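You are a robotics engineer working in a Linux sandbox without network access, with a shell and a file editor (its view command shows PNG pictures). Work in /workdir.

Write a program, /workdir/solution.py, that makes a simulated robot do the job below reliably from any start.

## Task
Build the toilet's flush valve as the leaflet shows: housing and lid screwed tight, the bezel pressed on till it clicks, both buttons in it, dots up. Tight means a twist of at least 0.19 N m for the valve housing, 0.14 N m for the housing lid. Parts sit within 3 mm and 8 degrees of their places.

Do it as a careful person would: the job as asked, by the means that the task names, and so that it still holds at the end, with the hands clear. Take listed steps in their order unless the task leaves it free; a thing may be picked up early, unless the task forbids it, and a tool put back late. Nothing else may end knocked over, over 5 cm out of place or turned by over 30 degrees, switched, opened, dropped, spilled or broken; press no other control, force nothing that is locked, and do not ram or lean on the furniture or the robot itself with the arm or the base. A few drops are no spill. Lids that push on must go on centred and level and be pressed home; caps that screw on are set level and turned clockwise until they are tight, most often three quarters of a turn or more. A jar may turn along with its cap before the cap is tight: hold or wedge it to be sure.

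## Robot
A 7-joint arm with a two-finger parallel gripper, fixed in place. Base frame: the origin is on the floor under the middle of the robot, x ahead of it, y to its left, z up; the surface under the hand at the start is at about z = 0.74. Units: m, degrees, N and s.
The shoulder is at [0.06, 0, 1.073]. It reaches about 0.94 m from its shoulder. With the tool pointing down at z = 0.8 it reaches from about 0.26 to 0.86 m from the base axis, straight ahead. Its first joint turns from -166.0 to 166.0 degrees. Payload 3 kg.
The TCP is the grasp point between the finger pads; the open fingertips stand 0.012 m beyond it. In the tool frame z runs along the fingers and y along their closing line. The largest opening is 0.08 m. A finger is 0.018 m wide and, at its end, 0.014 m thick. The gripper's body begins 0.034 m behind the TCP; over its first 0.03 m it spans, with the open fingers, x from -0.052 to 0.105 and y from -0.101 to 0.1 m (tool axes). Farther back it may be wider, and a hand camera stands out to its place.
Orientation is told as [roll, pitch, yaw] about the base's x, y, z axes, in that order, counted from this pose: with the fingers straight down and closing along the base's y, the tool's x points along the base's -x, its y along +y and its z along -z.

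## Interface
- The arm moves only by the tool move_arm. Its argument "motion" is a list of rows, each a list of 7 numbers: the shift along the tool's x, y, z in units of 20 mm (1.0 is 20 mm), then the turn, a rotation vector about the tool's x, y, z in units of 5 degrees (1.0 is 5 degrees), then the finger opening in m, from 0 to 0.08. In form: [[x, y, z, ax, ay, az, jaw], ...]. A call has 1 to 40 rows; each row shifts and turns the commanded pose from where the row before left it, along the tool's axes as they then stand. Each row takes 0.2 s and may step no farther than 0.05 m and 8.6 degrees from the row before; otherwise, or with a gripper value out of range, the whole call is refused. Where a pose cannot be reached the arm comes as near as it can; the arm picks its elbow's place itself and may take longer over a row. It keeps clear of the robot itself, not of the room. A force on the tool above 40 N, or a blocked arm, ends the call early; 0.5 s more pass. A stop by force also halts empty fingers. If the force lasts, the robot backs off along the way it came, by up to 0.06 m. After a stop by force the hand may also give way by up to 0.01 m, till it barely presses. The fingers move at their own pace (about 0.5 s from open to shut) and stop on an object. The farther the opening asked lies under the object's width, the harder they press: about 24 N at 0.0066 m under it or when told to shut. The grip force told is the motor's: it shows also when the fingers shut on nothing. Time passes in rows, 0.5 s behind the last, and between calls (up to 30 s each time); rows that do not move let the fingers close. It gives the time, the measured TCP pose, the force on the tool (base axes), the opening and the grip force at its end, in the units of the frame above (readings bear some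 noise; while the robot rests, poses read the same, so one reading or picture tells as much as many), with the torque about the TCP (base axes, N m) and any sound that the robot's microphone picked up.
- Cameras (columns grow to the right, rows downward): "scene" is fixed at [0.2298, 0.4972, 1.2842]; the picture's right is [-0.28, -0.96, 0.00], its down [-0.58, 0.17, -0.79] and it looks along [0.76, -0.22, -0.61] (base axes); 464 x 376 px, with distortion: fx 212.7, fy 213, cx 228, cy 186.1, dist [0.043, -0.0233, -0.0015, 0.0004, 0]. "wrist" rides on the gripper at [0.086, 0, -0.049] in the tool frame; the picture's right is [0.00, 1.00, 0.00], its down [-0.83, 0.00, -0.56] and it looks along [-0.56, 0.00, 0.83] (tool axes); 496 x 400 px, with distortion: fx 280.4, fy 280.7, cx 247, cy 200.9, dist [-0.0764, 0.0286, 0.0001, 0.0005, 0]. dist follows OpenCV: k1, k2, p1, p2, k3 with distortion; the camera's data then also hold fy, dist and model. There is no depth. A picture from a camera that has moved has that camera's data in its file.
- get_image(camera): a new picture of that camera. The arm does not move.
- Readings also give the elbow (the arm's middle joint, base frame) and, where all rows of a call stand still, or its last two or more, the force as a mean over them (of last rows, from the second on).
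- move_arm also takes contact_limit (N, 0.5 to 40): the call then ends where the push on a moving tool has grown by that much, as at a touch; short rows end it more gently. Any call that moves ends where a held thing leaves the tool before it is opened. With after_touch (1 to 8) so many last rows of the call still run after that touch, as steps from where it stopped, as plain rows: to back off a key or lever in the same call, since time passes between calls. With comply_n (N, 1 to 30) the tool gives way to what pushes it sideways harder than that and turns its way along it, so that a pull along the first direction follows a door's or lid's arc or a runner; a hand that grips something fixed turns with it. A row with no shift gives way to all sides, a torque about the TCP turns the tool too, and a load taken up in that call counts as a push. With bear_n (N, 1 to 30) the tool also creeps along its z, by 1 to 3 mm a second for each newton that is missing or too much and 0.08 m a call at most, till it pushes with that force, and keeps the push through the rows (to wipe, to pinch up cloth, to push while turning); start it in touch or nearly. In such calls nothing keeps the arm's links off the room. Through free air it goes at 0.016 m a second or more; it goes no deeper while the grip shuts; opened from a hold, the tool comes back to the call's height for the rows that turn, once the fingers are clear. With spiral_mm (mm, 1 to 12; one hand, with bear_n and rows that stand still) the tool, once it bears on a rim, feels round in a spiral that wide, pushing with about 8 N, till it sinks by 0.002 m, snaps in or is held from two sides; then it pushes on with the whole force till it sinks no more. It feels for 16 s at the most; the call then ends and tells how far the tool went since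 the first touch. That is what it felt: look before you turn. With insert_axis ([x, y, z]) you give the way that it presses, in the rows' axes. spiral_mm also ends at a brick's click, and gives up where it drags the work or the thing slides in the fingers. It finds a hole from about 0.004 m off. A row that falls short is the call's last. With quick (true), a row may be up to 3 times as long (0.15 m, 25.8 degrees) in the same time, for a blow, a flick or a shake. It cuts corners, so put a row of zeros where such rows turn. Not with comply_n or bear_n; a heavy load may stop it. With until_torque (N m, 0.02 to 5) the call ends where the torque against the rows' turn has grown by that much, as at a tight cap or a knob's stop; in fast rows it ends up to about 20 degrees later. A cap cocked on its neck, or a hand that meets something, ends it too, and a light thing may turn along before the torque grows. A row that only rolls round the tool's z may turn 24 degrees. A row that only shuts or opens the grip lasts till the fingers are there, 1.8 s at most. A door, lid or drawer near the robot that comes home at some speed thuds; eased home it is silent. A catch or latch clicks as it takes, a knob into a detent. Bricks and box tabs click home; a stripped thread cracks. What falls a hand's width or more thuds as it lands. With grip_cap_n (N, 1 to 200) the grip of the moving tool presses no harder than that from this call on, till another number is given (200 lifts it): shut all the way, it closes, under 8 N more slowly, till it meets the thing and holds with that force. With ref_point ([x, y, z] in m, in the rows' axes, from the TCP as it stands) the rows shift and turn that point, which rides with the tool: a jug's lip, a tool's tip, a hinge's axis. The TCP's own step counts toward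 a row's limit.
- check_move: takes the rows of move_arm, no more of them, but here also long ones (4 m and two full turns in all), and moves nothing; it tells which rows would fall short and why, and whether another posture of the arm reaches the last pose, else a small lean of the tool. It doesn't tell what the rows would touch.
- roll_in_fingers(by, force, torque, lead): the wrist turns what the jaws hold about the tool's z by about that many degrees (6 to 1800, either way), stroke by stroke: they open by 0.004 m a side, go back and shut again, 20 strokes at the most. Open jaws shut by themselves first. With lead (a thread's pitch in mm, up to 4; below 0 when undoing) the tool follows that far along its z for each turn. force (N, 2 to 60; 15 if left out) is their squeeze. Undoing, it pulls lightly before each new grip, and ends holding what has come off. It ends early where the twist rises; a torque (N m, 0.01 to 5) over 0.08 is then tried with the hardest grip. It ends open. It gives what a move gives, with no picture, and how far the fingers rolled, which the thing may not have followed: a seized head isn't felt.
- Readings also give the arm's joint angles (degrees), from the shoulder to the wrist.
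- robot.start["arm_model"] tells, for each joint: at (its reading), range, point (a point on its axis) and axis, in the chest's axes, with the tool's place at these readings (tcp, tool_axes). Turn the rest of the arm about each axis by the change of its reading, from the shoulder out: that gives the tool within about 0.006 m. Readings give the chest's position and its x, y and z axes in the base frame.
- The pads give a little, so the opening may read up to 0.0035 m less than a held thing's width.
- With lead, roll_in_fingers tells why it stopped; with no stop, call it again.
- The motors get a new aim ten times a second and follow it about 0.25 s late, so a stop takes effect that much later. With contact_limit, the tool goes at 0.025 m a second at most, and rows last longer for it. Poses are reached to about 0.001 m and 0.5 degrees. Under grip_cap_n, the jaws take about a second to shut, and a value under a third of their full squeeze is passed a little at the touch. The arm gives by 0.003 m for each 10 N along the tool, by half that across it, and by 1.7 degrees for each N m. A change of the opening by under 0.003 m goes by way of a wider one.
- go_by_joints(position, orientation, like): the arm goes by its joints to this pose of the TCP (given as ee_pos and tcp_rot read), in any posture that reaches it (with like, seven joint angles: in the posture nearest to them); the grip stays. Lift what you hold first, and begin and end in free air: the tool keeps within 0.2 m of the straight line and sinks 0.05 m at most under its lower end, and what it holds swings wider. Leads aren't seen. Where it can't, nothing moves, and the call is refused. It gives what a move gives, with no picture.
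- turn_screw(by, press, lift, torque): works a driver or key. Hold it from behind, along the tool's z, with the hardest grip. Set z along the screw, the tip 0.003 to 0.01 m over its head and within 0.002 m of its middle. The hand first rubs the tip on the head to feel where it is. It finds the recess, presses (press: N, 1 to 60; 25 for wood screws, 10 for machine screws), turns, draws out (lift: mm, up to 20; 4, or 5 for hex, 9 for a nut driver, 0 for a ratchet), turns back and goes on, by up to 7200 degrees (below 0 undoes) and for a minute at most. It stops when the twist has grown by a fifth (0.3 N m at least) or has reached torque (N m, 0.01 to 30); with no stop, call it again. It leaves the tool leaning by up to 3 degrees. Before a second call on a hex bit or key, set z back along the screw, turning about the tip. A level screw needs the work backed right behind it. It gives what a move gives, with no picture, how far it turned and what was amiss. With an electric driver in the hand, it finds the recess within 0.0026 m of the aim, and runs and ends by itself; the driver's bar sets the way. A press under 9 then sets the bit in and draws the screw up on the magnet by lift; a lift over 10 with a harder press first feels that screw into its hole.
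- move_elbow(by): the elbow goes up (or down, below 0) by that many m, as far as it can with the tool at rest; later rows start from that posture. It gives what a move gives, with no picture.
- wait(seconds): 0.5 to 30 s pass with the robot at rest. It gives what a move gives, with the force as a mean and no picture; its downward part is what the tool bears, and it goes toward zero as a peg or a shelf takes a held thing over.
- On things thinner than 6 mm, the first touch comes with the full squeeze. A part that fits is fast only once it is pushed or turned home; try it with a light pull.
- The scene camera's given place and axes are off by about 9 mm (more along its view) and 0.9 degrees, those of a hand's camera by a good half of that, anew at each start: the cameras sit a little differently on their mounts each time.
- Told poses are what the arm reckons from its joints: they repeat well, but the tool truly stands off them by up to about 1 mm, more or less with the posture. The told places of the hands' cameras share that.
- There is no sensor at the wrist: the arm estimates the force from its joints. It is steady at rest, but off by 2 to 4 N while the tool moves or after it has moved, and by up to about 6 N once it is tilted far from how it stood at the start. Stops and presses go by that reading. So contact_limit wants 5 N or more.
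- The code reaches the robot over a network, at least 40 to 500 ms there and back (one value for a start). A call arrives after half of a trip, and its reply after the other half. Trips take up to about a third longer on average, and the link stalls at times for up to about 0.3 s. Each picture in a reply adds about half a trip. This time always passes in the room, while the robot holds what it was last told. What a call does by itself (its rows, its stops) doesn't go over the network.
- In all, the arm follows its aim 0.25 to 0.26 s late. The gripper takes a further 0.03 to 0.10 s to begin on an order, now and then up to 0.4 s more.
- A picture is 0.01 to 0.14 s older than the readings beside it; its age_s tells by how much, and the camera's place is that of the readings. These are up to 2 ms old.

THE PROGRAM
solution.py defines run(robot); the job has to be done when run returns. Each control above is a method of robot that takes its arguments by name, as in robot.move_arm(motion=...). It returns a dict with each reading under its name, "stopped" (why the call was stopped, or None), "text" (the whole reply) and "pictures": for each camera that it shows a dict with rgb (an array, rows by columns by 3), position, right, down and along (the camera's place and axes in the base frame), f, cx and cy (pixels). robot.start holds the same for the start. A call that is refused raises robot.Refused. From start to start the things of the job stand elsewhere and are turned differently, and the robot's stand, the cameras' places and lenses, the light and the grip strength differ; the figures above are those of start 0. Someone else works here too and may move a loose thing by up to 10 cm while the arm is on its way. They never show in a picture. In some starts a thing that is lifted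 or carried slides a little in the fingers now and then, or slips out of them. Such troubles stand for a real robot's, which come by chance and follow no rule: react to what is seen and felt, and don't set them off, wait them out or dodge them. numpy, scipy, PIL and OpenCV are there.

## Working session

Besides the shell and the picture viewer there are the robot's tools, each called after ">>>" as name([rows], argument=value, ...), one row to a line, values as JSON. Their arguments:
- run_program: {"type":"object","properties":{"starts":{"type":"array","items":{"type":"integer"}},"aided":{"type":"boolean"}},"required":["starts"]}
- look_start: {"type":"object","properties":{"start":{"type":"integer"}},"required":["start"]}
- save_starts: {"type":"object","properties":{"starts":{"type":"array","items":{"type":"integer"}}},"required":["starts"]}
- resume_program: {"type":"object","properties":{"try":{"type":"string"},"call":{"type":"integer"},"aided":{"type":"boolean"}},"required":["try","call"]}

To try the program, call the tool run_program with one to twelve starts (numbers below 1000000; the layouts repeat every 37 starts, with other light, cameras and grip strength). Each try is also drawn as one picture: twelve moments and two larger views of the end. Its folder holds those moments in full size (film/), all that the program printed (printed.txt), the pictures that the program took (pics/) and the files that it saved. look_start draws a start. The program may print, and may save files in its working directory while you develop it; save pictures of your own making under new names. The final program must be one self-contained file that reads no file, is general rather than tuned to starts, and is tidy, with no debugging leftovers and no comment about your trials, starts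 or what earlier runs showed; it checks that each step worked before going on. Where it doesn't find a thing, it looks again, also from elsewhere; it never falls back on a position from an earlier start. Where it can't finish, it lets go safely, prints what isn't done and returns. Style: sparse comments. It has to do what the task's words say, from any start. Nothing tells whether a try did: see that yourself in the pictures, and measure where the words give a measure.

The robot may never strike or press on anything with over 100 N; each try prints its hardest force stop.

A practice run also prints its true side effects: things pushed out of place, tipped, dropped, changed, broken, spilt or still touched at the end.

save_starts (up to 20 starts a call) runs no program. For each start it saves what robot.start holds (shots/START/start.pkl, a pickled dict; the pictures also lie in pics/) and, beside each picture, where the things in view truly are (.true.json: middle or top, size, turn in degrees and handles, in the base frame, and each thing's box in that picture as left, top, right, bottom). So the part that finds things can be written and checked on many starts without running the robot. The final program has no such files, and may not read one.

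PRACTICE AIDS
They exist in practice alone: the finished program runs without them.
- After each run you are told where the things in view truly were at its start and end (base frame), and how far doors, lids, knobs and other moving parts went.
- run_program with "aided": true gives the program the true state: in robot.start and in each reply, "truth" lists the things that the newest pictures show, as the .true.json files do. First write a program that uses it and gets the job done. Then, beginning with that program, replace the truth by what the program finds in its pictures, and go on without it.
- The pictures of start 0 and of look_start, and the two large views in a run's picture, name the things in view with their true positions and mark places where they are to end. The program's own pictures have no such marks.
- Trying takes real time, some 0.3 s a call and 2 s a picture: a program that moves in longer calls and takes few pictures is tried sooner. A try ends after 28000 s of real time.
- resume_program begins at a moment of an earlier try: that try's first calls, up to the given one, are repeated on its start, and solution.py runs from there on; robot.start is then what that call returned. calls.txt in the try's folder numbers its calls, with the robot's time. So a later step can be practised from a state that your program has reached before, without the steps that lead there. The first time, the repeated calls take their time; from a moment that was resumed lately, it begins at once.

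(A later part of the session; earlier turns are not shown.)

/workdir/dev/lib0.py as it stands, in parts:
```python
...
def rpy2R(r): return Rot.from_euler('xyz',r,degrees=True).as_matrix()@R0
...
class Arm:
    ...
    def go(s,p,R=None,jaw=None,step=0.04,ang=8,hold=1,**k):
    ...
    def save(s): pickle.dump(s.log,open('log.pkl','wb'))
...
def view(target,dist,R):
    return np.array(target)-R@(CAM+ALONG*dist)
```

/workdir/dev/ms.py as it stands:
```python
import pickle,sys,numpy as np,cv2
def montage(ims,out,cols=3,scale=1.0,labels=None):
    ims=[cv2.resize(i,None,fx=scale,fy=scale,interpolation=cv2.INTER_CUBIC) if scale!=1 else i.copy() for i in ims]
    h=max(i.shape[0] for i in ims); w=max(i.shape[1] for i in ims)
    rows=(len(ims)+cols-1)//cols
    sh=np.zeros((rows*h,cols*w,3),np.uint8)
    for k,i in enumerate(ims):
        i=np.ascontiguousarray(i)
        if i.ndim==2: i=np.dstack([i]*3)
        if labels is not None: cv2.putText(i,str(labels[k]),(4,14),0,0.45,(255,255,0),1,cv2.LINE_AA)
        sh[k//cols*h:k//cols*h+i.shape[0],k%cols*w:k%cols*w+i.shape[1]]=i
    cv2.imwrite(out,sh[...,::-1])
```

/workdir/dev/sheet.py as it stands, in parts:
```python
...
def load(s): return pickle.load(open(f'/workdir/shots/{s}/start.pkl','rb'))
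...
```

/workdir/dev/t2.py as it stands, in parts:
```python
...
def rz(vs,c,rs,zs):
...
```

View /workdir/view/a.png

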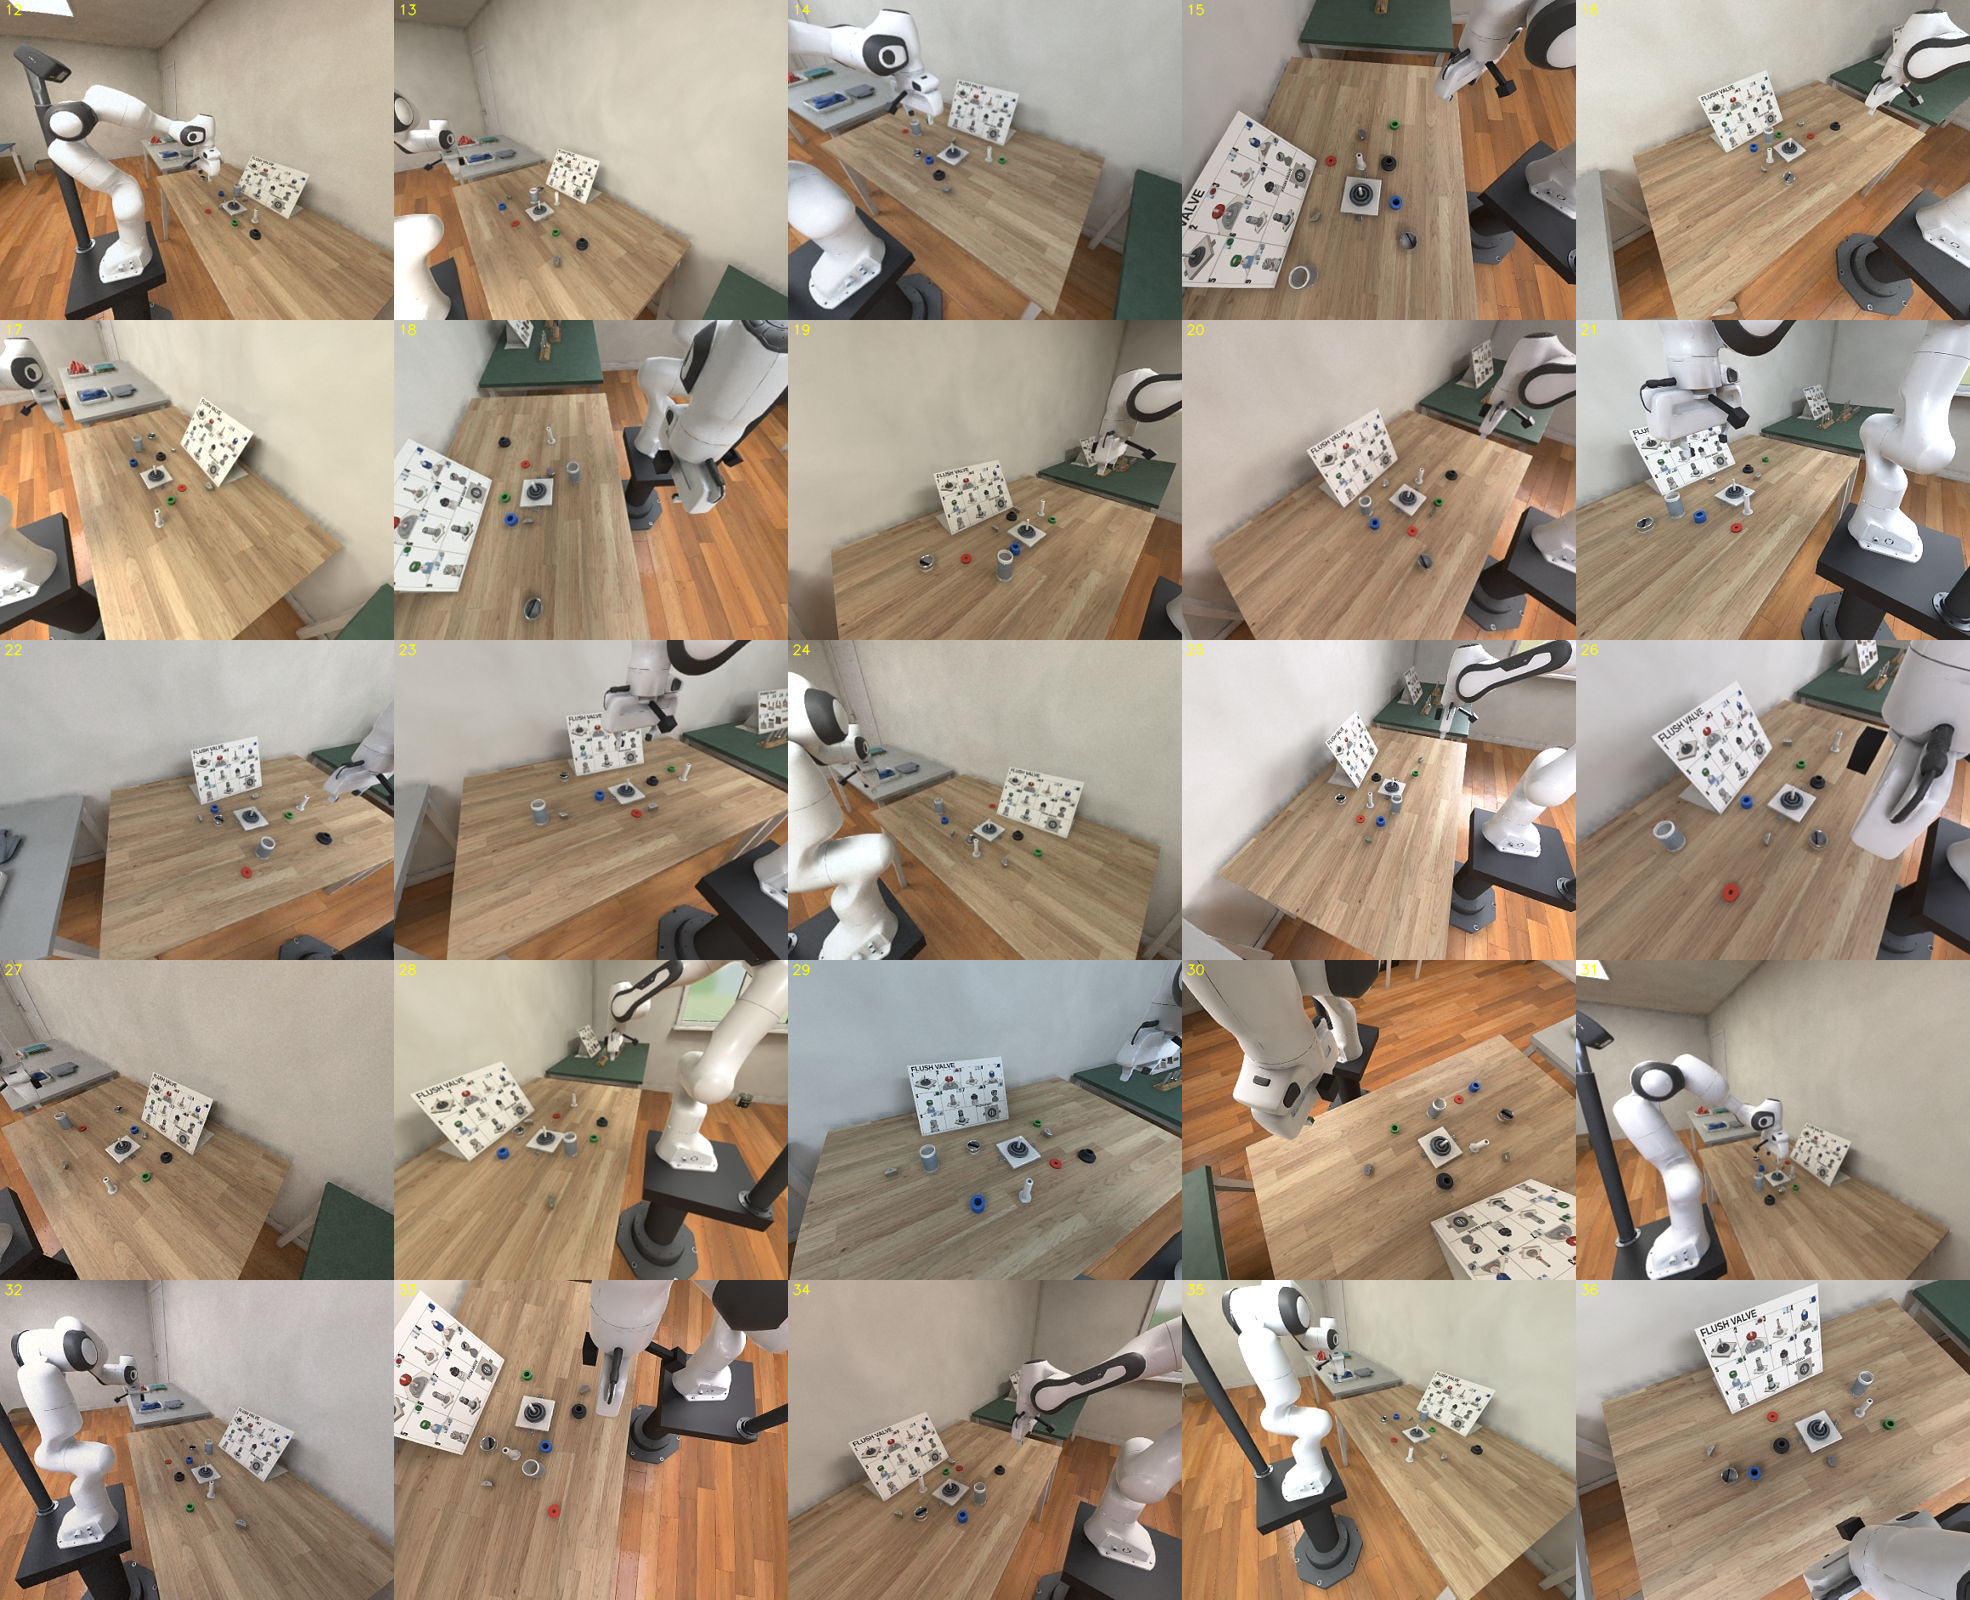

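```bash
cd /workdir; df -h . | tail -1; cat > dev/t5.py <<'E'
from lib0 import *
from ms import montage
L=pickle.load(open('/workdir/runs/005_start0/log.pkl','rb'))
def TR(yaw,tilt): return Rot.from_euler('z',yaw,degrees=True).as_matrix()@rpy2R([0,tilt,0])
B=np.array([0.652,0.15,0.77])
for l,(yaw,tilt,d) in zip(L,[(0,0,0.27),(50,0,0.27),(100,0,0.27),(100,20,0.25),(50,25,0.25),(0,25,0.25),(-50,25,0.25),(-80,20,0.25),(-80,0,0.27),(-40,0,0.27),(0,-15,0.27),(0,0,0.21),(0,25,0.2),(0,0,0.35)]):
    R=TR(yaw,tilt); p=view(B,d,R); e,r,j=l[1]['pose']; Rm=rpy2R(r); c=l[1]['pictures']['wrist']
    print(np.round((e-p)*1e3,1),np.round(np.degrees(Rot.from_matrix(Rm@R.T).as_rotvec()),2),j,np.round(Rm.T@(c['position']-np.array(e))*1e3,1),np.round(Rm.T@c['along'],4))
for s in (1,2,3,9):
    d=pickle.load(open(f'../shots/{s}/start.pkl','rb')); c=d['pictures']['wrist']; Rm=rpy2R(d['tcp_rot']); print(np.round(Rm.T@(c['position']-np.array(d['ee_pos']))*1e3,1),np.round(Rm.T@c['along'],4),c['dist'],c['cx'],c['cy'])
ims=[]
for s,(x,y) in ((21,(40,10)),(1,(20,20)),(23,(150,0)),(4,(284,30)),(14,(70,0)),(30,(10,60))):
    ims.append(pickle.load(open(f'../shots/{s}/start.pkl','rb'))['pictures']['scene']['rgb'][y:y+180,x:x+180])
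montage(ims,'../view/a.png',3,2.8)
E
cd dev; python3 t5.py
```

```text
/dev/vda        252G  1.5G   80G   2% /
[ 0.4 -0.4  0. ] [0.  0.  0.1] [8.9, 9.6, 7.0, 126.5, -1.7, 44.0, 17.0] [ 86.8  -0.  -49.1] [-5.615e-01 -2.000e-04  8.275e-01]
[ 0.1 -0.6  0.3] [ 0.01 -0.14 -0.  ] [1.3, 11.3, 9.1, 124.1, -2.5, 44.6, -38.0] [ 86.6   0.4 -49.1] [-0.562   0.0016  0.8272]
[-0.  -0.2  0.5] [-0.31  0.05 -0.3 ] [-4.7, 19.2, 13.6, 112.8, -6.3, 48.7, -87.4] [ 86.2   0.6 -49.1] [-5.638e-01 -1.000e-04  8.260e-01]
[ 0.1 -0.4  0.3] [ 0.2   0.03 -0.1 ] [10.0, 21.9, 9.8, 109.5, -28.4, 55.8, -63.1] [ 86.    0.7 -49.1] [-0.5631  0.0012  0.8264]
[ 0.2 -0.2  0.7] [-0.23  0.19 -0.2 ] [15.2, 34.7, 4.8, 86.4, -15.2, 81.6, -24.8] [ 86.7   0.3 -48.6] [-0.5629  0.0025  0.8265]
[ 0.2 -0.7 -0.1] [-0.27  0.1  -0.07] [11.7, 37.5, 0.6, 81.4, 4.6, 85.8, 11.0] [ 86.7  -0.3 -49.1] [-0.5615  0.0016  0.8274]
[ 0.5 -0.5 -0.2] [0.02 0.13 0.14] [9.8, 28.5, -3.3, 97.9, 23.8, 70.0, 45.1] [ 86.6  -0.7 -49.1] [-5.612e-01 -4.000e-04  8.277e-01]
[ 0.2 -0.5  0.3] [ 0.  0. -0.] [15.3, 20.5, -6.2, 112.1, 28.8, 51.4, 70.5] [ 86.3  -0.4 -49.3] [-5.616e-01 -4.000e-04  8.274e-01]
[ 0.1 -0.4  0.6] [-0.24 -0.35  0.1 ] [30.2, 20.4, -10.6, 110.8, 4.4, 49.0, 97.3] [ 86.1  -0.5 -49.5] [-0.561  -0.002   0.8277]
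[0.  0.2 0. ] [ 0.02 -0.28 -0.1 ] [25.1, 13.5, -5.8, 120.9, 1.8, 45.4, 58.4] [ 86.3  -0.7 -49.4] [-0.5607 -0.001   0.8281]
[ 0.1 -0.6  0. ] [0.1  0.1  0.03] [22.6, 2.9, -5.9, 145.2, -12.5, 18.0, 28.2] [ 86.5  -0.1 -49.4] [-0.5611  0.0009  0.8277]
[ 0.2 -0.3 -0.1] [ 0.  -0.2  0.2] [18.1, 19.3, -3.2, 120.9, 1.6, 39.6, 13.7] [ 86.7   0.  -49.3] [-0.5616  0.      0.8275]
[-0.1 -0.1 -0.3] [-0.18 -0.    0.18] [13.3, 42.4, -1.5, 80.6, 5.9, 81.6, 9.6] [ 86.7  -0.4 -49.1] [-0.562   0.0009  0.8271]
[ 0.1 -0.4  0. ] [ 0.1 -0.  -0.1] [18.3, -3.2, -1.1, 131.7, 0.0, 51.4, 17.3] [ 86.5  -0.3 -49.3] [-5.612e-01 -4.000e-04  8.277e-01]
[ 86.4   0.5 -49.3] [-5.625e-01 -8.000e-04  8.268e-01] [-0.0764  0.0286  0.0001  0.0005  0.    ] 247.0 200.9
[ 85.5  -0.4 -49.2] [-5.612e-01 -6.000e-04  8.277e-01] [-0.0764  0.0286  0.0001  0.0005  0.    ] 247.0 200.9
[ 86.7   0.4 -49.2] [-5.611e-01 -6.000e-04  8.277e-01] [-0.0764  0.0286  0.0001  0.0005  0.    ] 247.0 200.9
[ 86.1  -0.6 -49.4] [-5.634e-01 -1.000e-04  8.262e-01] [-0.0764  0.0286  0.0001  0.0005  0.    ] 247.0 200.9
```

View /workdir/view/a.png

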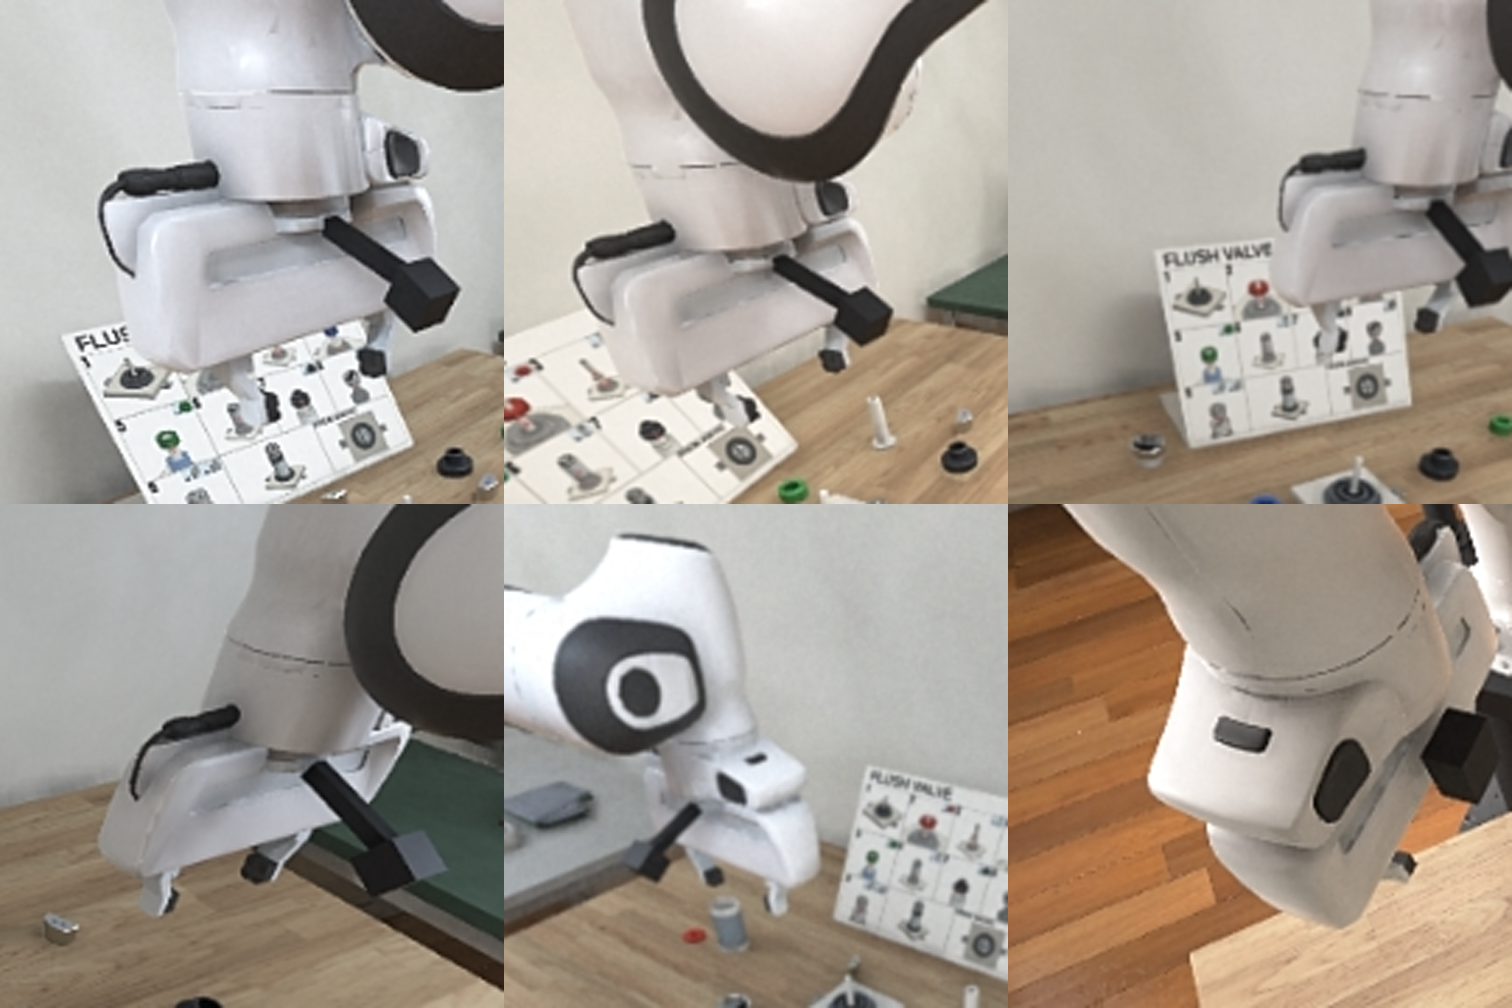

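```bash
cd /workdir; cat > dev/t6.py <<'E'
from t2 import *
from scipy.optimize import minimize
from scipy.ndimage import maximum_filter
vs=[v for v,l in zip(V,L) if l[0]=='base']
c0=np.array([0.6488,0.150])
f=lambda c:-rz(vs,c0+c*1e-3,np.array([0.016,0.020,0.028]),np.array([0.030])).mean()
r=minimize(f,[0,0],method='Nelder-Mead',options=dict(xatol=0.02,initial_simplex=[[0,0],[.5,0],[0,.5]])); c=c0+r.x*1e-3
rs=np.arange(0.001,0.046,0.00025); zs=np.arange(0.005,0.095,0.0005); m=rz(vs,c,rs,zs)
pk=np.argwhere((m==maximum_filter(m,(9,7)))&(m>m.min()+0.45*(m.max()-m.min())))
print(c,[(round(rs[j]*1e3,2),round(zs[i]*1e3,1),round(float(m[i,j]),2)) for i,j in pk])
E
cd dev; python3 t6.py | sed 's/np.float64//g'
cd ..; cat dev/lib0.py > solution.py; cat >> solution.py <<'E'
def TR(yaw,tilt=0): return Rot.from_euler('z',yaw,degrees=True).as_matrix()@rpy2R([0,tilt,0])
Z=0.73975
P=dict(washer=(0.5821,0.014),tube=(0.6359,0.3133),blue=(0.5451,0.5185),green=(0.5559,0.2716),housing=(0.7776,-0.0084),lid=(0.7821,0.2168),bezel=(0.7744,0.3629))
B=(0.6488,0.150)
def show(tag,r):
    keep=[l for l in r['text'].split('\n') if not l.startswith(('chest','elbow','joint','truth','tcp_rot'))]
    print(tag,'|',' | '.join(keep)[:600])
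def run(robot):
    a=Arm(robot)
    def snap(tag):
        w=robot.wait(seconds=0.5); r=robot.get_image(camera='wrist'); r['pose']=w; r.pop('truth',0); a.log.append((tag,r)); return w
    for y in (0,90,180,90,0,-90):
        a.go([0.55,0.1,1.0],TR(y)); snap('spin')
    def pick(n,h,yaw,open_=0.08):
        x,y=P[n]; a.go([*a.p[:2],0.95],hold=0); a.go([x,y,0.9],TR(yaw),open_); a.go([x,y,Z+h+0.05]); snap(n+' hover')
        show('down',a.go([x,y,Z+h],contact_limit=8)); snap(n+' open'); show('shut',a.go(a.p,jaw=0,hold=4)); snap(n+' shut'); a.go([x,y,Z+h+0.05]); snap(n+' lifted')
    def put(n,h,above,final,yaw):
        a.go([*a.p[:2],Z+above+h+0.01],hold=0); a.go([*B,Z+above+h+0.01],TR(yaw)); show(n+' over',snap(n+' over'))
        show(n+' insert',a.go([*B,Z+final+h],contact_limit=8,step=0.005)); show('rest',snap(n+' in'))
    def leave(n):
        a.go(a.p,jaw=0.08,hold=3); a.go([*a.p[:2],a.p[2]+0.06]); snap(n+' left')
    pick('washer',0.0135,0); put('washer',0.0135,0.087,0.025,10); leave('washer')
    pick('tube',0.073,20); put('tube',0.073,0.087,0.03,10); leave('tube')
    pick('blue',0.029,40); put('blue',0.029,0.127,0.04,10); leave('blue')
    pick('green',0.019,100); put('green',0.019,0.127,0.06,10); leave('green')
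    pick('housing',0.080,0); put('housing',0.080,0.127,0.01,10)
    a.save()
E
```

```text
[0.6487337  0.14991306] [((1.0), (5.0), 0.91), ((33.5), (5.0), 0.86), ((34.0), (8.5), 0.86), ((19.25), (9.5), 0.94), ((5.25), (12.5), 0.94), ((22.75), (16.0), 0.92), ((42.25), (16.0), 1.18), ((1.0), (21.5), 0.86), ((40.25), (21.5), 1.18), ((16.5), (24.0), 1.02), ((28.5), (28.0), 1.39), ((20.0), (29.5), 1.44), ((34.0), (29.5), 1.0), ((15.75), (30.0), 1.29), ((6.5), (31.5), 1.26), ((33.0), (36.5), 0.86), ((6.0), (40.5), 1.2), ((25.75), (40.5), 0.96), ((23.75), (44.5), 0.9), ((16.5), (46.0), 0.96), ((29.5), (46.5), 0.84), ((28.25), (52.0), 0.81), ((5.25), (83.0), 1.2)]
```

>>> run_program(starts=[0], aided=true)

```text
start 0: the program ran to its end; ended at 173 s after 139 calls; force stops 1, the hardest at 46 N; side effects: fv housing is still touched; picture: runs/006_start0/film.png
truly, at the start (base frame, m): seal washer middle [0.584, 0.014, 0.744], turned 7.0 degrees; overflow tube middle [0.637, 0.313, 0.784], turned -166.0 degrees; blue float middle [0.546, 0.519, 0.755], turned -157.0 degrees; green float middle [0.557, 0.272, 0.75], turned -138.0 degrees; large flush button middle [0.777, -0.094, 0.753], turned -15.0 degrees; small flush button middle [0.639, 0.376, 0.753], turned -132.0 degrees; valve housing middle [0.778, -0.008, 0.786], turned 154.0 degrees; housing lid middle [0.783, 0.217, 0.757], turned 145.0 degrees; button bezel middle [0.775, 0.363, 0.757], turned 35.0 degrees
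truly, at the end (base frame, m): seal washer middle [0.649, 0.15, 0.774], turned 10.0 degrees; overflow tube middle [0.65, 0.15, 0.822], turned 179.0 degrees; blue float middle [0.548, 0.33, 0.755], turned -161.0 degrees; green float middle [0.65, 0.149, 0.793], turned 131.0 degrees; large flush button middle [0.777, -0.094, 0.753], turned -15.0 degrees; small flush button middle [0.639, 0.376, 0.753], turned -132.0 degrees; valve housing middle [0.65, 0.15, 0.812], turned 164.0 degrees; housing lid middle [0.783, 0.217, 0.757], turned 145.0 degrees; button bezel middle [0.775, 0.363, 0.757], turned 35.0 degrees; leaflet middle [0.956, 0.18, 0.873], turned -96.0 degrees
 the commanded pose now lies on the row's line, as far along as the tool got
green insert | t: 140.6 | ee_pos: [0.6496, 0.1484, 0.8317] | wrist_force: [-0.4, 0.7, 1.4] | torque: [-0.11, 0.03, 0.02] | finger_gap: 0.0383 | grasp_force: 24.4 | stops so far: 1, the hardest at 46 N | stopped in row 16: the force on the tool changed by as much as was asked; the commanded pose now lies on the row's line, as far along as the tool got
rest | t: 141.7 | ee_pos: [0.6491, 0.1481, 0.8318] | wrist_force: [-0.7, 2.7, 0.4] | mean force: [-0.24, 2.12, 0.63] | torque: [-0.11, 0.04, 0.01] | finger_gap: 0.0383 | grasp_force: 24.3 | stops so far: 1, the hardest at 46 N
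down | t: 154.2 | ee_pos: [0.7775, -0.0081, 0.8195] | wrist_force: [-0.6, -0.3, 0.5] | torque: [-0.1, 0.08, 0.21] | finger_gap: 0.0799 | grasp_force: 0.0 | stops so far: 1, the hardest at 46 N
shut | t: 157.3 | ee_pos: [0.7776, -0.0082, 0.8196] | wrist_force: [-0.5, -0.4, 0.7] | mean force: [-0.51, -0.45, 0.7] | torque: [-0.1, 0.11, 0.15] | finger_gap: 0.0554 | grasp_force: 24.2 | stops so far: 1, the hardest at 46 N
housing over | t: 165.5 | ee_pos: [0.6484, 0.1493, 0.9564] | wrist_force: [0.1, 0.9, 0.7] | mean force: [0.23, 0.79, 0.69] | torque: [-0.11, 0.09, 0.06] | finger_gap: 0.0554 | grasp_force: 24.4 | stops so far: 1, the hardest at 46 N
STOP t: 171.2
ee_pos: [0.6488, 0.1498, 0.8461]
tcp_rot: [0.0, 0.3, 10.3]
wrist_force: [-2.4, 1.0, 1.7]
torque: [-0.14, -0.19, 0.12]
finger_gap: 0.0554
grasp_force: 24.6
joint angles: [8.6, 28.8, 5.8, 114.4, -4.5, 37.3, 6.9]
elbow: [0.2801, 0.0419, 1.3099]
joints allow a turn about the tool's z of: [150.0, -250.0]
chest position: [-0.0001, -0.0, 1.0731]
chest axes: [[1.0, 0.0, 0.0], [0.0, 1.0, 0.0], [0.0, 0.0, 1.0]]
stops so far: 1, the hardest at 46 N
stopped in row 24: the force on the tool changed by as much as was asked; the commanded pose now lies on the row's line, as far along as the tool got
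housing insert | t: 171.2 | ee_pos: [0.6488, 0.1498, 0.8461] | wrist_force: [-2.4, 1.0, 1.7] | torque: [-0.14, -0.19, 0.12] | finger_gap: 0.0554 | grasp_force: 24.6 | stops so far: 1, the hardest at 46 N | stopped in row 24: the force on the tool changed by as much as was asked; the commanded pose now lies on the row's line, as far along as the tool got
rest | t: 172.3 | ee_pos: [0.6487, 0.1498, 0.8461] | wrist_force: [2.0, 3.0, -0.2] | mean force: [1.08, 2.41, 0.04] | torque: [-0.19, -0.16, 0.11] | finger_gap: 0.0554 | grasp_force: 24.0 | stops so far: 1, the hardest at 46 N
```

```bash
cd /workdir; grep -E '\||out of reach' runs/006_start0/printed.txt | sed 's/| stops so far[^|]*//; s/the commanded pose now.*//; s/the force on the tool changed by as much as was asked//' | cut -c1-230 | head -40; python3 -c "
import sys; sys.path.insert(0,'dev')
from ms import *
from lib0 import *
L=pickle.load(open('runs/006_start0/log.pkl','rb'))
for t,r in L[:6]:
    w=r['pose']; c=r['pictures']['wrist']; Rm=rpy2R(w['tcp_rot']); print(w['ee_pos'],w['tcp_rot'],np.round(Rm.T@(c['position']-np.array(w['ee_pos']))*1e3,1),np.round(Rm.T@c['along'],4))
print(L[0][1]['pose'].keys())
S=[l for l in L[6:] if l[0].split()[1] in('hover','shut','over','in','left')]
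montage([r['pictures']['wrist']['rgb'] for t,r in S],'view/a.png',5,0.8,[t for t,r in S])
"
```

```text
down | t: 35.2 | ee_pos: [0.5814, 0.0134, 0.7532] | wrist_force: [-0.2, 1.4, 2.0] | torque: [-0.17, 0.09, 0.08] | finger_gap: 0.0799 | grasp_force: 0.0
shut | t: 38.5 | ee_pos: [0.5814, 0.0134, 0.7533] | wrist_force: [0.0, 1.3, 1.8] | mean force: [0.04, 1.37, 1.92] | torque: [-0.1, 0.12, 0.09] | finger_gap: 0.0419 | grasp_force: 24.2
washer over | t: 46.3 | ee_pos: [0.6488, 0.1495, 0.8497] | wrist_force: [-1.3, 0.8, 2.0] | mean force: [-1.28, 0.87, 1.92] | torque: [-0.26, 0.01, 0.04] | finger_gap: 0.0419 | grasp_force: 23.7
washer insert | t: 48.1 | ee_pos: [0.6491, 0.149, 0.8353] | wrist_force: [-0.1, 0.3, 1.4] | torque: [-0.16, 0.16, 0.14] | finger_gap: 0.0419 | grasp_force: 23.9 | stopped in row 5: ; 
rest | t: 49.2 | ee_pos: [0.6492, 0.1491, 0.8353] | wrist_force: [0.4, 0.5, 0.4] | mean force: [0.29, 0.36, 0.67] | torque: [-0.14, 0.17, 0.13] | finger_gap: 0.0419 | grasp_force: 24.0
down | t: 61.7 | ee_pos: [0.6356, 0.3132, 0.8125] | wrist_force: [0.4, 0.8, 2.0] | torque: [-0.18, 0.22, 0.29] | finger_gap: 0.0799 | grasp_force: 0.1
shut | t: 65.0 | ee_pos: [0.6356, 0.3131, 0.8125] | wrist_force: [0.1, 0.4, 1.9] | mean force: [-0.08, 0.45, 2.01] | torque: [-0.16, 0.15, 0.23] | finger_gap: 0.0205 | grasp_force: 23.9
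tube over | t: 72.8 | ee_pos: [0.649, 0.1503, 0.9095] | wrist_force: [-0.3, 0.1, -1.2] | mean force: [-0.79, 0.61, -1.35] | torque: [-0.13, 0.15, -0.07] | finger_gap: 0.0205 | grasp_force: 24.5
tube insert | t: 76.5 | ee_pos: [0.6491, 0.1499, 0.8506] | wrist_force: [0.7, 0.4, 1.7] | torque: [-0.21, 0.14, 0.24] | finger_gap: 0.0205 | grasp_force: 24.1 | stopped in row 14: ; 
rest | t: 77.6 | ee_pos: [0.6491, 0.1498, 0.8507] | wrist_force: [0.8, 0.4, 1.0] | mean force: [0.78, 0.45, 0.96] | torque: [-0.19, 0.16, 0.25] | finger_gap: 0.0205 | grasp_force: 24.2
down | t: 92.8 | ee_pos: [0.5447, 0.5188, 0.7688] | wrist_force: [0.8, 0.4, -0.2] | torque: [-0.19, 0.16, 0.06] | finger_gap: 0.0799 | grasp_force: 0.1
shut | t: 96.1 | ee_pos: [0.5447, 0.5191, 0.7687] | wrist_force: [0.2, 0.4, 1.0] | mean force: [0.33, -0.01, 0.71] | torque: [-0.08, 0.09, 0.04] | finger_gap: 0.0413 | grasp_force: 24.4
blue over | t: 104.8 | ee_pos: [0.6277, 0.2223, 0.9065] | wrist_force: [0.4, -1.0, 0.4] | mean force: [0.24, -1.12, 0.35] | torque: [0.06, 0.18, 0.07] | finger_gap: 0.0 | grasp_force: 12.0
blue insert | t: 109.2 | ee_pos: [0.6403, 0.1801, 0.8447] | wrist_force: [-0.7, 1.1, 0.9] | torque: [-0.16, 0.18, 0.06] | finger_gap: 0.0 | grasp_force: 11.9 | stopped in row 18: ; 
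rest | t: 110.3 | ee_pos: [0.6403, 0.1801, 0.8447] | wrist_force: [-0.5, 1.2, 0.8] | mean force: [-0.49, 1.3, 0.78] | torque: [-0.16, 0.18, 0.05] | finger_gap: 0.0 | grasp_force: 11.6
down | t: 123.9 | ee_pos: [0.5563, 0.2704, 0.759] | wrist_force: [-0.4, 1.3, 0.7] | torque: [-0.19, 0.03, 0.04] | finger_gap: 0.0799 | grasp_force: 0.1 
shut | t: 127.2 | ee_pos: [0.5563, 0.2703, 0.759] | wrist_force: [-0.5, 0.6, 0.2] | mean force: [-0.45, 0.69, 0.25] | torque: [-0.09, -0.01, 0.03] | finger_gap: 0.0383 | grasp_force: 23.4 
green over | t: 136.7 | ee_pos: [0.649, 0.1475, 0.8944] | wrist_force: [0.4, 1.0, -1.2] | mean force: [0.34, 1.03, -1.02] | torque: [-0.25, 0.12, 0.04] | finger_gap: 0.0383 | grasp_force: 23.6 
green insert | t: 140.6 | ee_pos: [0.6496, 0.1484, 0.8317] | wrist_force: [-0.4, 0.7, 1.4] | torque: [-0.11, 0.03, 0.02] | finger_gap: 0.0383 | grasp_force: 24.4 | stopped in row 16: ; 
rest | t: 141.7 | ee_pos: [0.6491, 0.1481, 0.8318] | wrist_force: [-0.7, 2.7, 0.4] | mean force: [-0.24, 2.12, 0.63] | torque: [-0.11, 0.04, 0.01] | finger_gap: 0.0383 | grasp_force: 24.3 
down | t: 154.2 | ee_pos: [0.7775, -0.0081, 0.8195] | wrist_force: [-0.6, -0.3, 0.5] | torque: [-0.1, 0.08, 0.21] | finger_gap: 0.0799 | grasp_force: 0.0 
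shut | t: 157.3 | ee_pos: [0.7776, -0.0082, 0.8196] | wrist_force: [-0.5, -0.4, 0.7] | mean force: [-0.51, -0.45, 0.7] | torque: [-0.1, 0.11, 0.15] | finger_gap: 0.0554 | grasp_force: 24.2 
housing over | t: 165.5 | ee_pos: [0.6484, 0.1493, 0.9564] | wrist_force: [0.1, 0.9, 0.7] | mean force: [0.23, 0.79, 0.69] | torque: [-0.11, 0.09, 0.06] | finger_gap: 0.0554 | grasp_force: 24.4 
housing insert | t: 171.2 | ee_pos: [0.6488, 0.1498, 0.8461] | wrist_force: [-2.4, 1.0, 1.7] | torque: [-0.14, -0.19, 0.12] | finger_gap: 0.0554 | grasp_force: 24.6 | stopped in row 24: ; 
rest | t: 172.3 | ee_pos: [0.6487, 0.1498, 0.8461] | wrist_force: [2.0, 3.0, -0.2] | mean force: [1.08, 2.41, 0.04] | torque: [-0.19, -0.16, 0.11] | finger_gap: 0.0554 | grasp_force: 24.0 
[0.5503, 0.0996, 1.0003] [0.0, 0.0, 0.1] [ 86.9   0.1 -49.1] [-5.613e-01 -1.000e-04  8.276e-01]
[0.5505, 0.0996, 1.0006] [0.1, 0.0, 89.8] [ 86.2   0.7 -49.4] [-0.5626  0.0018  0.8267]
[0.5505, 0.0997, 1.0006] [0.1, 0.1, 179.9] [ 85.3   0.2 -49.2] [-0.5633  0.      0.8262]
[0.5507, 0.0995, 1.0004] [0.1, 0.1, 89.9] [ 86.    0.6 -49.4] [-0.5629  0.0022  0.8265]
[0.5501, 0.0997, 1.0005] [0.0, 0.0, -0.1] [ 86.9  -0.3 -49.3] [-0.5615  0.0009  0.8275]
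[0.5501, 0.0997, 1.0] [0.1, 0.0, -90.1] [ 85.8  -0.8 -49.2] [-0.5612 -0.001   0.8277]
dict_keys(['stopped', 'text', 't', 'ee_pos', 'tcp_rot', 'wrist_force', 'mean force', 'torque', 'finger_gap', 'grasp_force', 'joint angles', 'elbow', 'chest position', 'chest axes', 'truth', 'pictures'])
```

View /workdir/view/a.png

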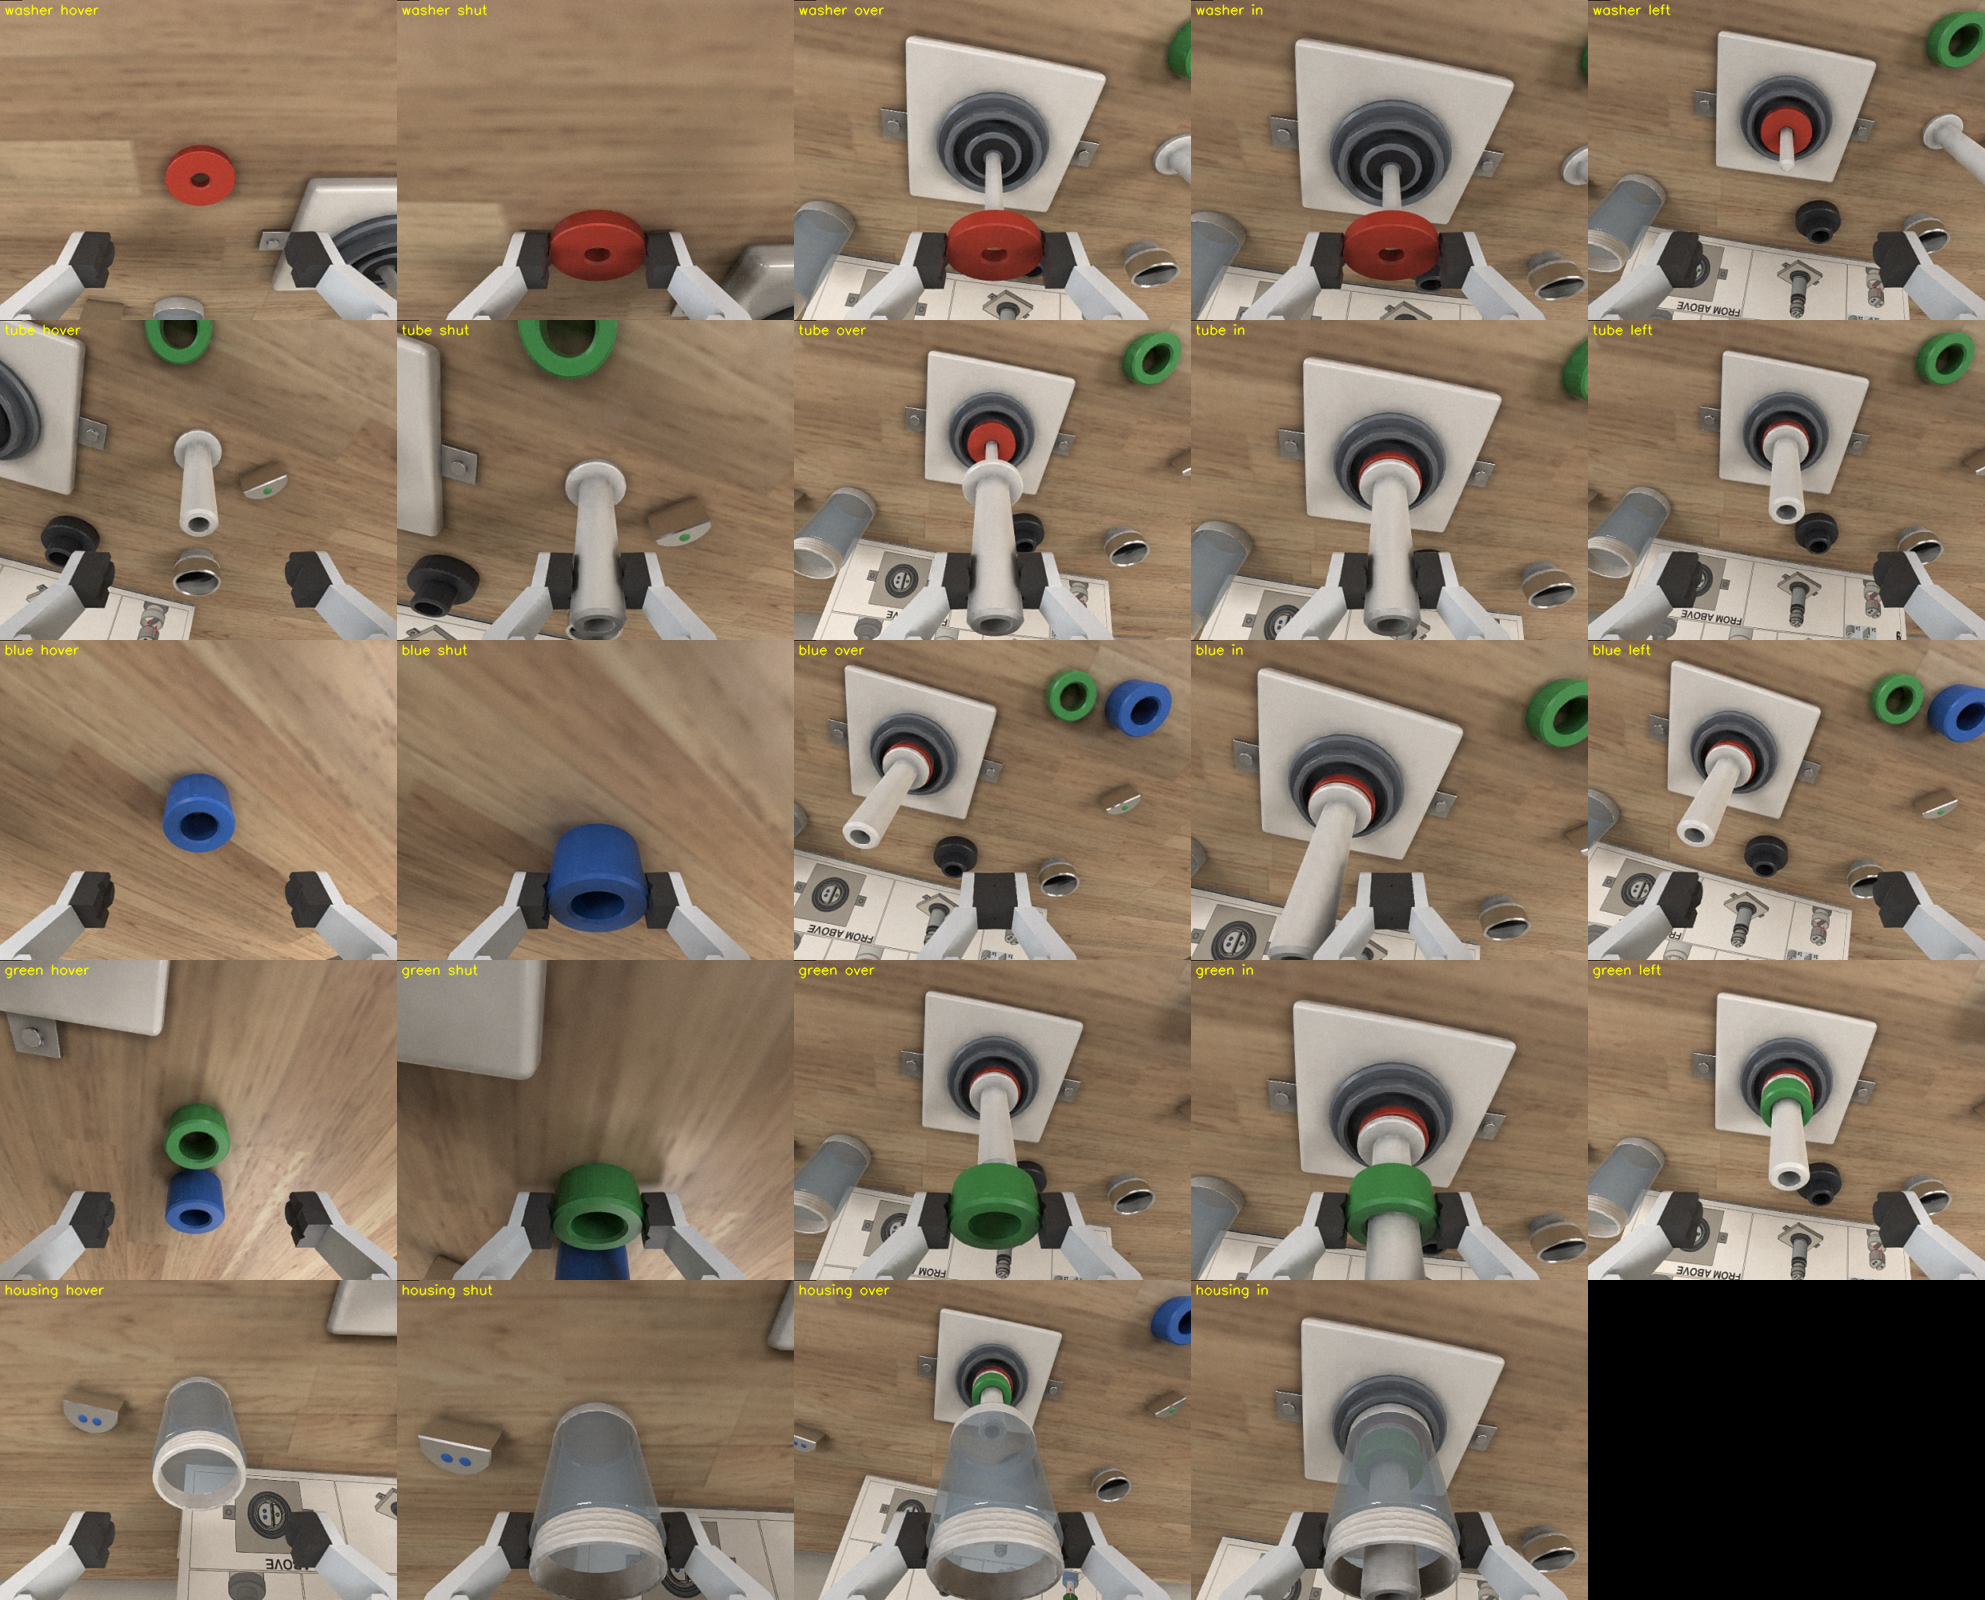

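```bash
cd /workdir; grep -n -A22 'STOP t: 10[0-9]' runs/006_start0/printed.txt | grep -vE 'chest|elbow|joint|\|' | cut -c1-250| head -50; grep -n -B1 'hardest' runs/006_start0/printed.txt | head -3 | cut -c1-200; tail -4 runs/006_start0/calls.txt; python3 - <<'E'
s=open('solution.py').read()
i=s.index("    for y in (0,90"); j=s.index("    def pick")
s=s[:i]+s[j:]
i=s.index("    pick('washer'")
s=s[:i]+'''    a.jaw=0
    show('bear',robot.move_arm(motion=[[0,0,0,0,0,0,0]]*5,bear_n=6))
    for k in range(8):
        r=robot.move_arm(motion=[[0,0,0,0,0,2,0]]*2+[[0,0,0,0,0,0,0]]*2,bear_n=6,until_torque=0.25); show(f'turn {r["tcp_rot"]}',r)
        if r['stopped']: break
    snap('turned')
    for k in range(2):
        r=robot.roll_in_fingers(by=720,force=20,torque=0.3,lead=2.0); show(f'roll {r["tcp_rot"]}',r); print(r['truth']); snap('rolled')
        break
    a.save()
'''
open('solution.py','w').write(s)
E
```

```text
39:STOP t: 103.7
40-ee_pos: [0.6295, 0.2179, 0.9064]
41-tcp_rot: [-0.1, -0.1, 15.6]
42-wrist_force: [1.5, -2.5, 0.2]
43-torque: [0.12, 0.28, 0.11]
44-finger_gap: 0.0
45-grasp_force: 11.9
51-heard: thud
52-stopped in row 10: the held thing left the tool; the commanded pose is now the measured one
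54:STOP t: 109.2
55-ee_pos: [0.6403, 0.1801, 0.8447]
56-tcp_rot: [-0.2, -0.2, 16.0]
57-wrist_force: [-0.7, 1.1, 0.9]
58-torque: [-0.16, 0.18, 0.06]
59-finger_gap: 0.0
60-grasp_force: 11.9
66-stopped in row 18: the force on the tool changed by as much as was asked; the commanded pose now lies on the row's line, as far along as the tool got
69-STOP t: 111.8
70-ee_pos: [0.6334, 0.2033, 0.846]
71-tcp_rot: [-1.7, -0.4, 17.3]
72-wrist_force: [0.5, 2.5, 0.6]
73-mean force: [-4.53, 17.97, 2.36]
74-torque: [-0.36, 0.13, 0.11]
75-finger_gap: 0.0495
76-grasp_force: 0.1
81-chest axes: [[1.0, -0.0002, 0.0002], [0.0002, 1.0, -0.0007], [-0.0002, 0.0007, 1.0]]
82:stops so far: 1, the hardest at 46 N
83-stopped in row 1: the force on the tool passed its limit at 46 N (the readings are from after the stop); the commanded pose is now the measured one
136 165.6 s get_image
137 171.2 s move_arm
138 172.3 s wait
139 172.4 s get_image
```

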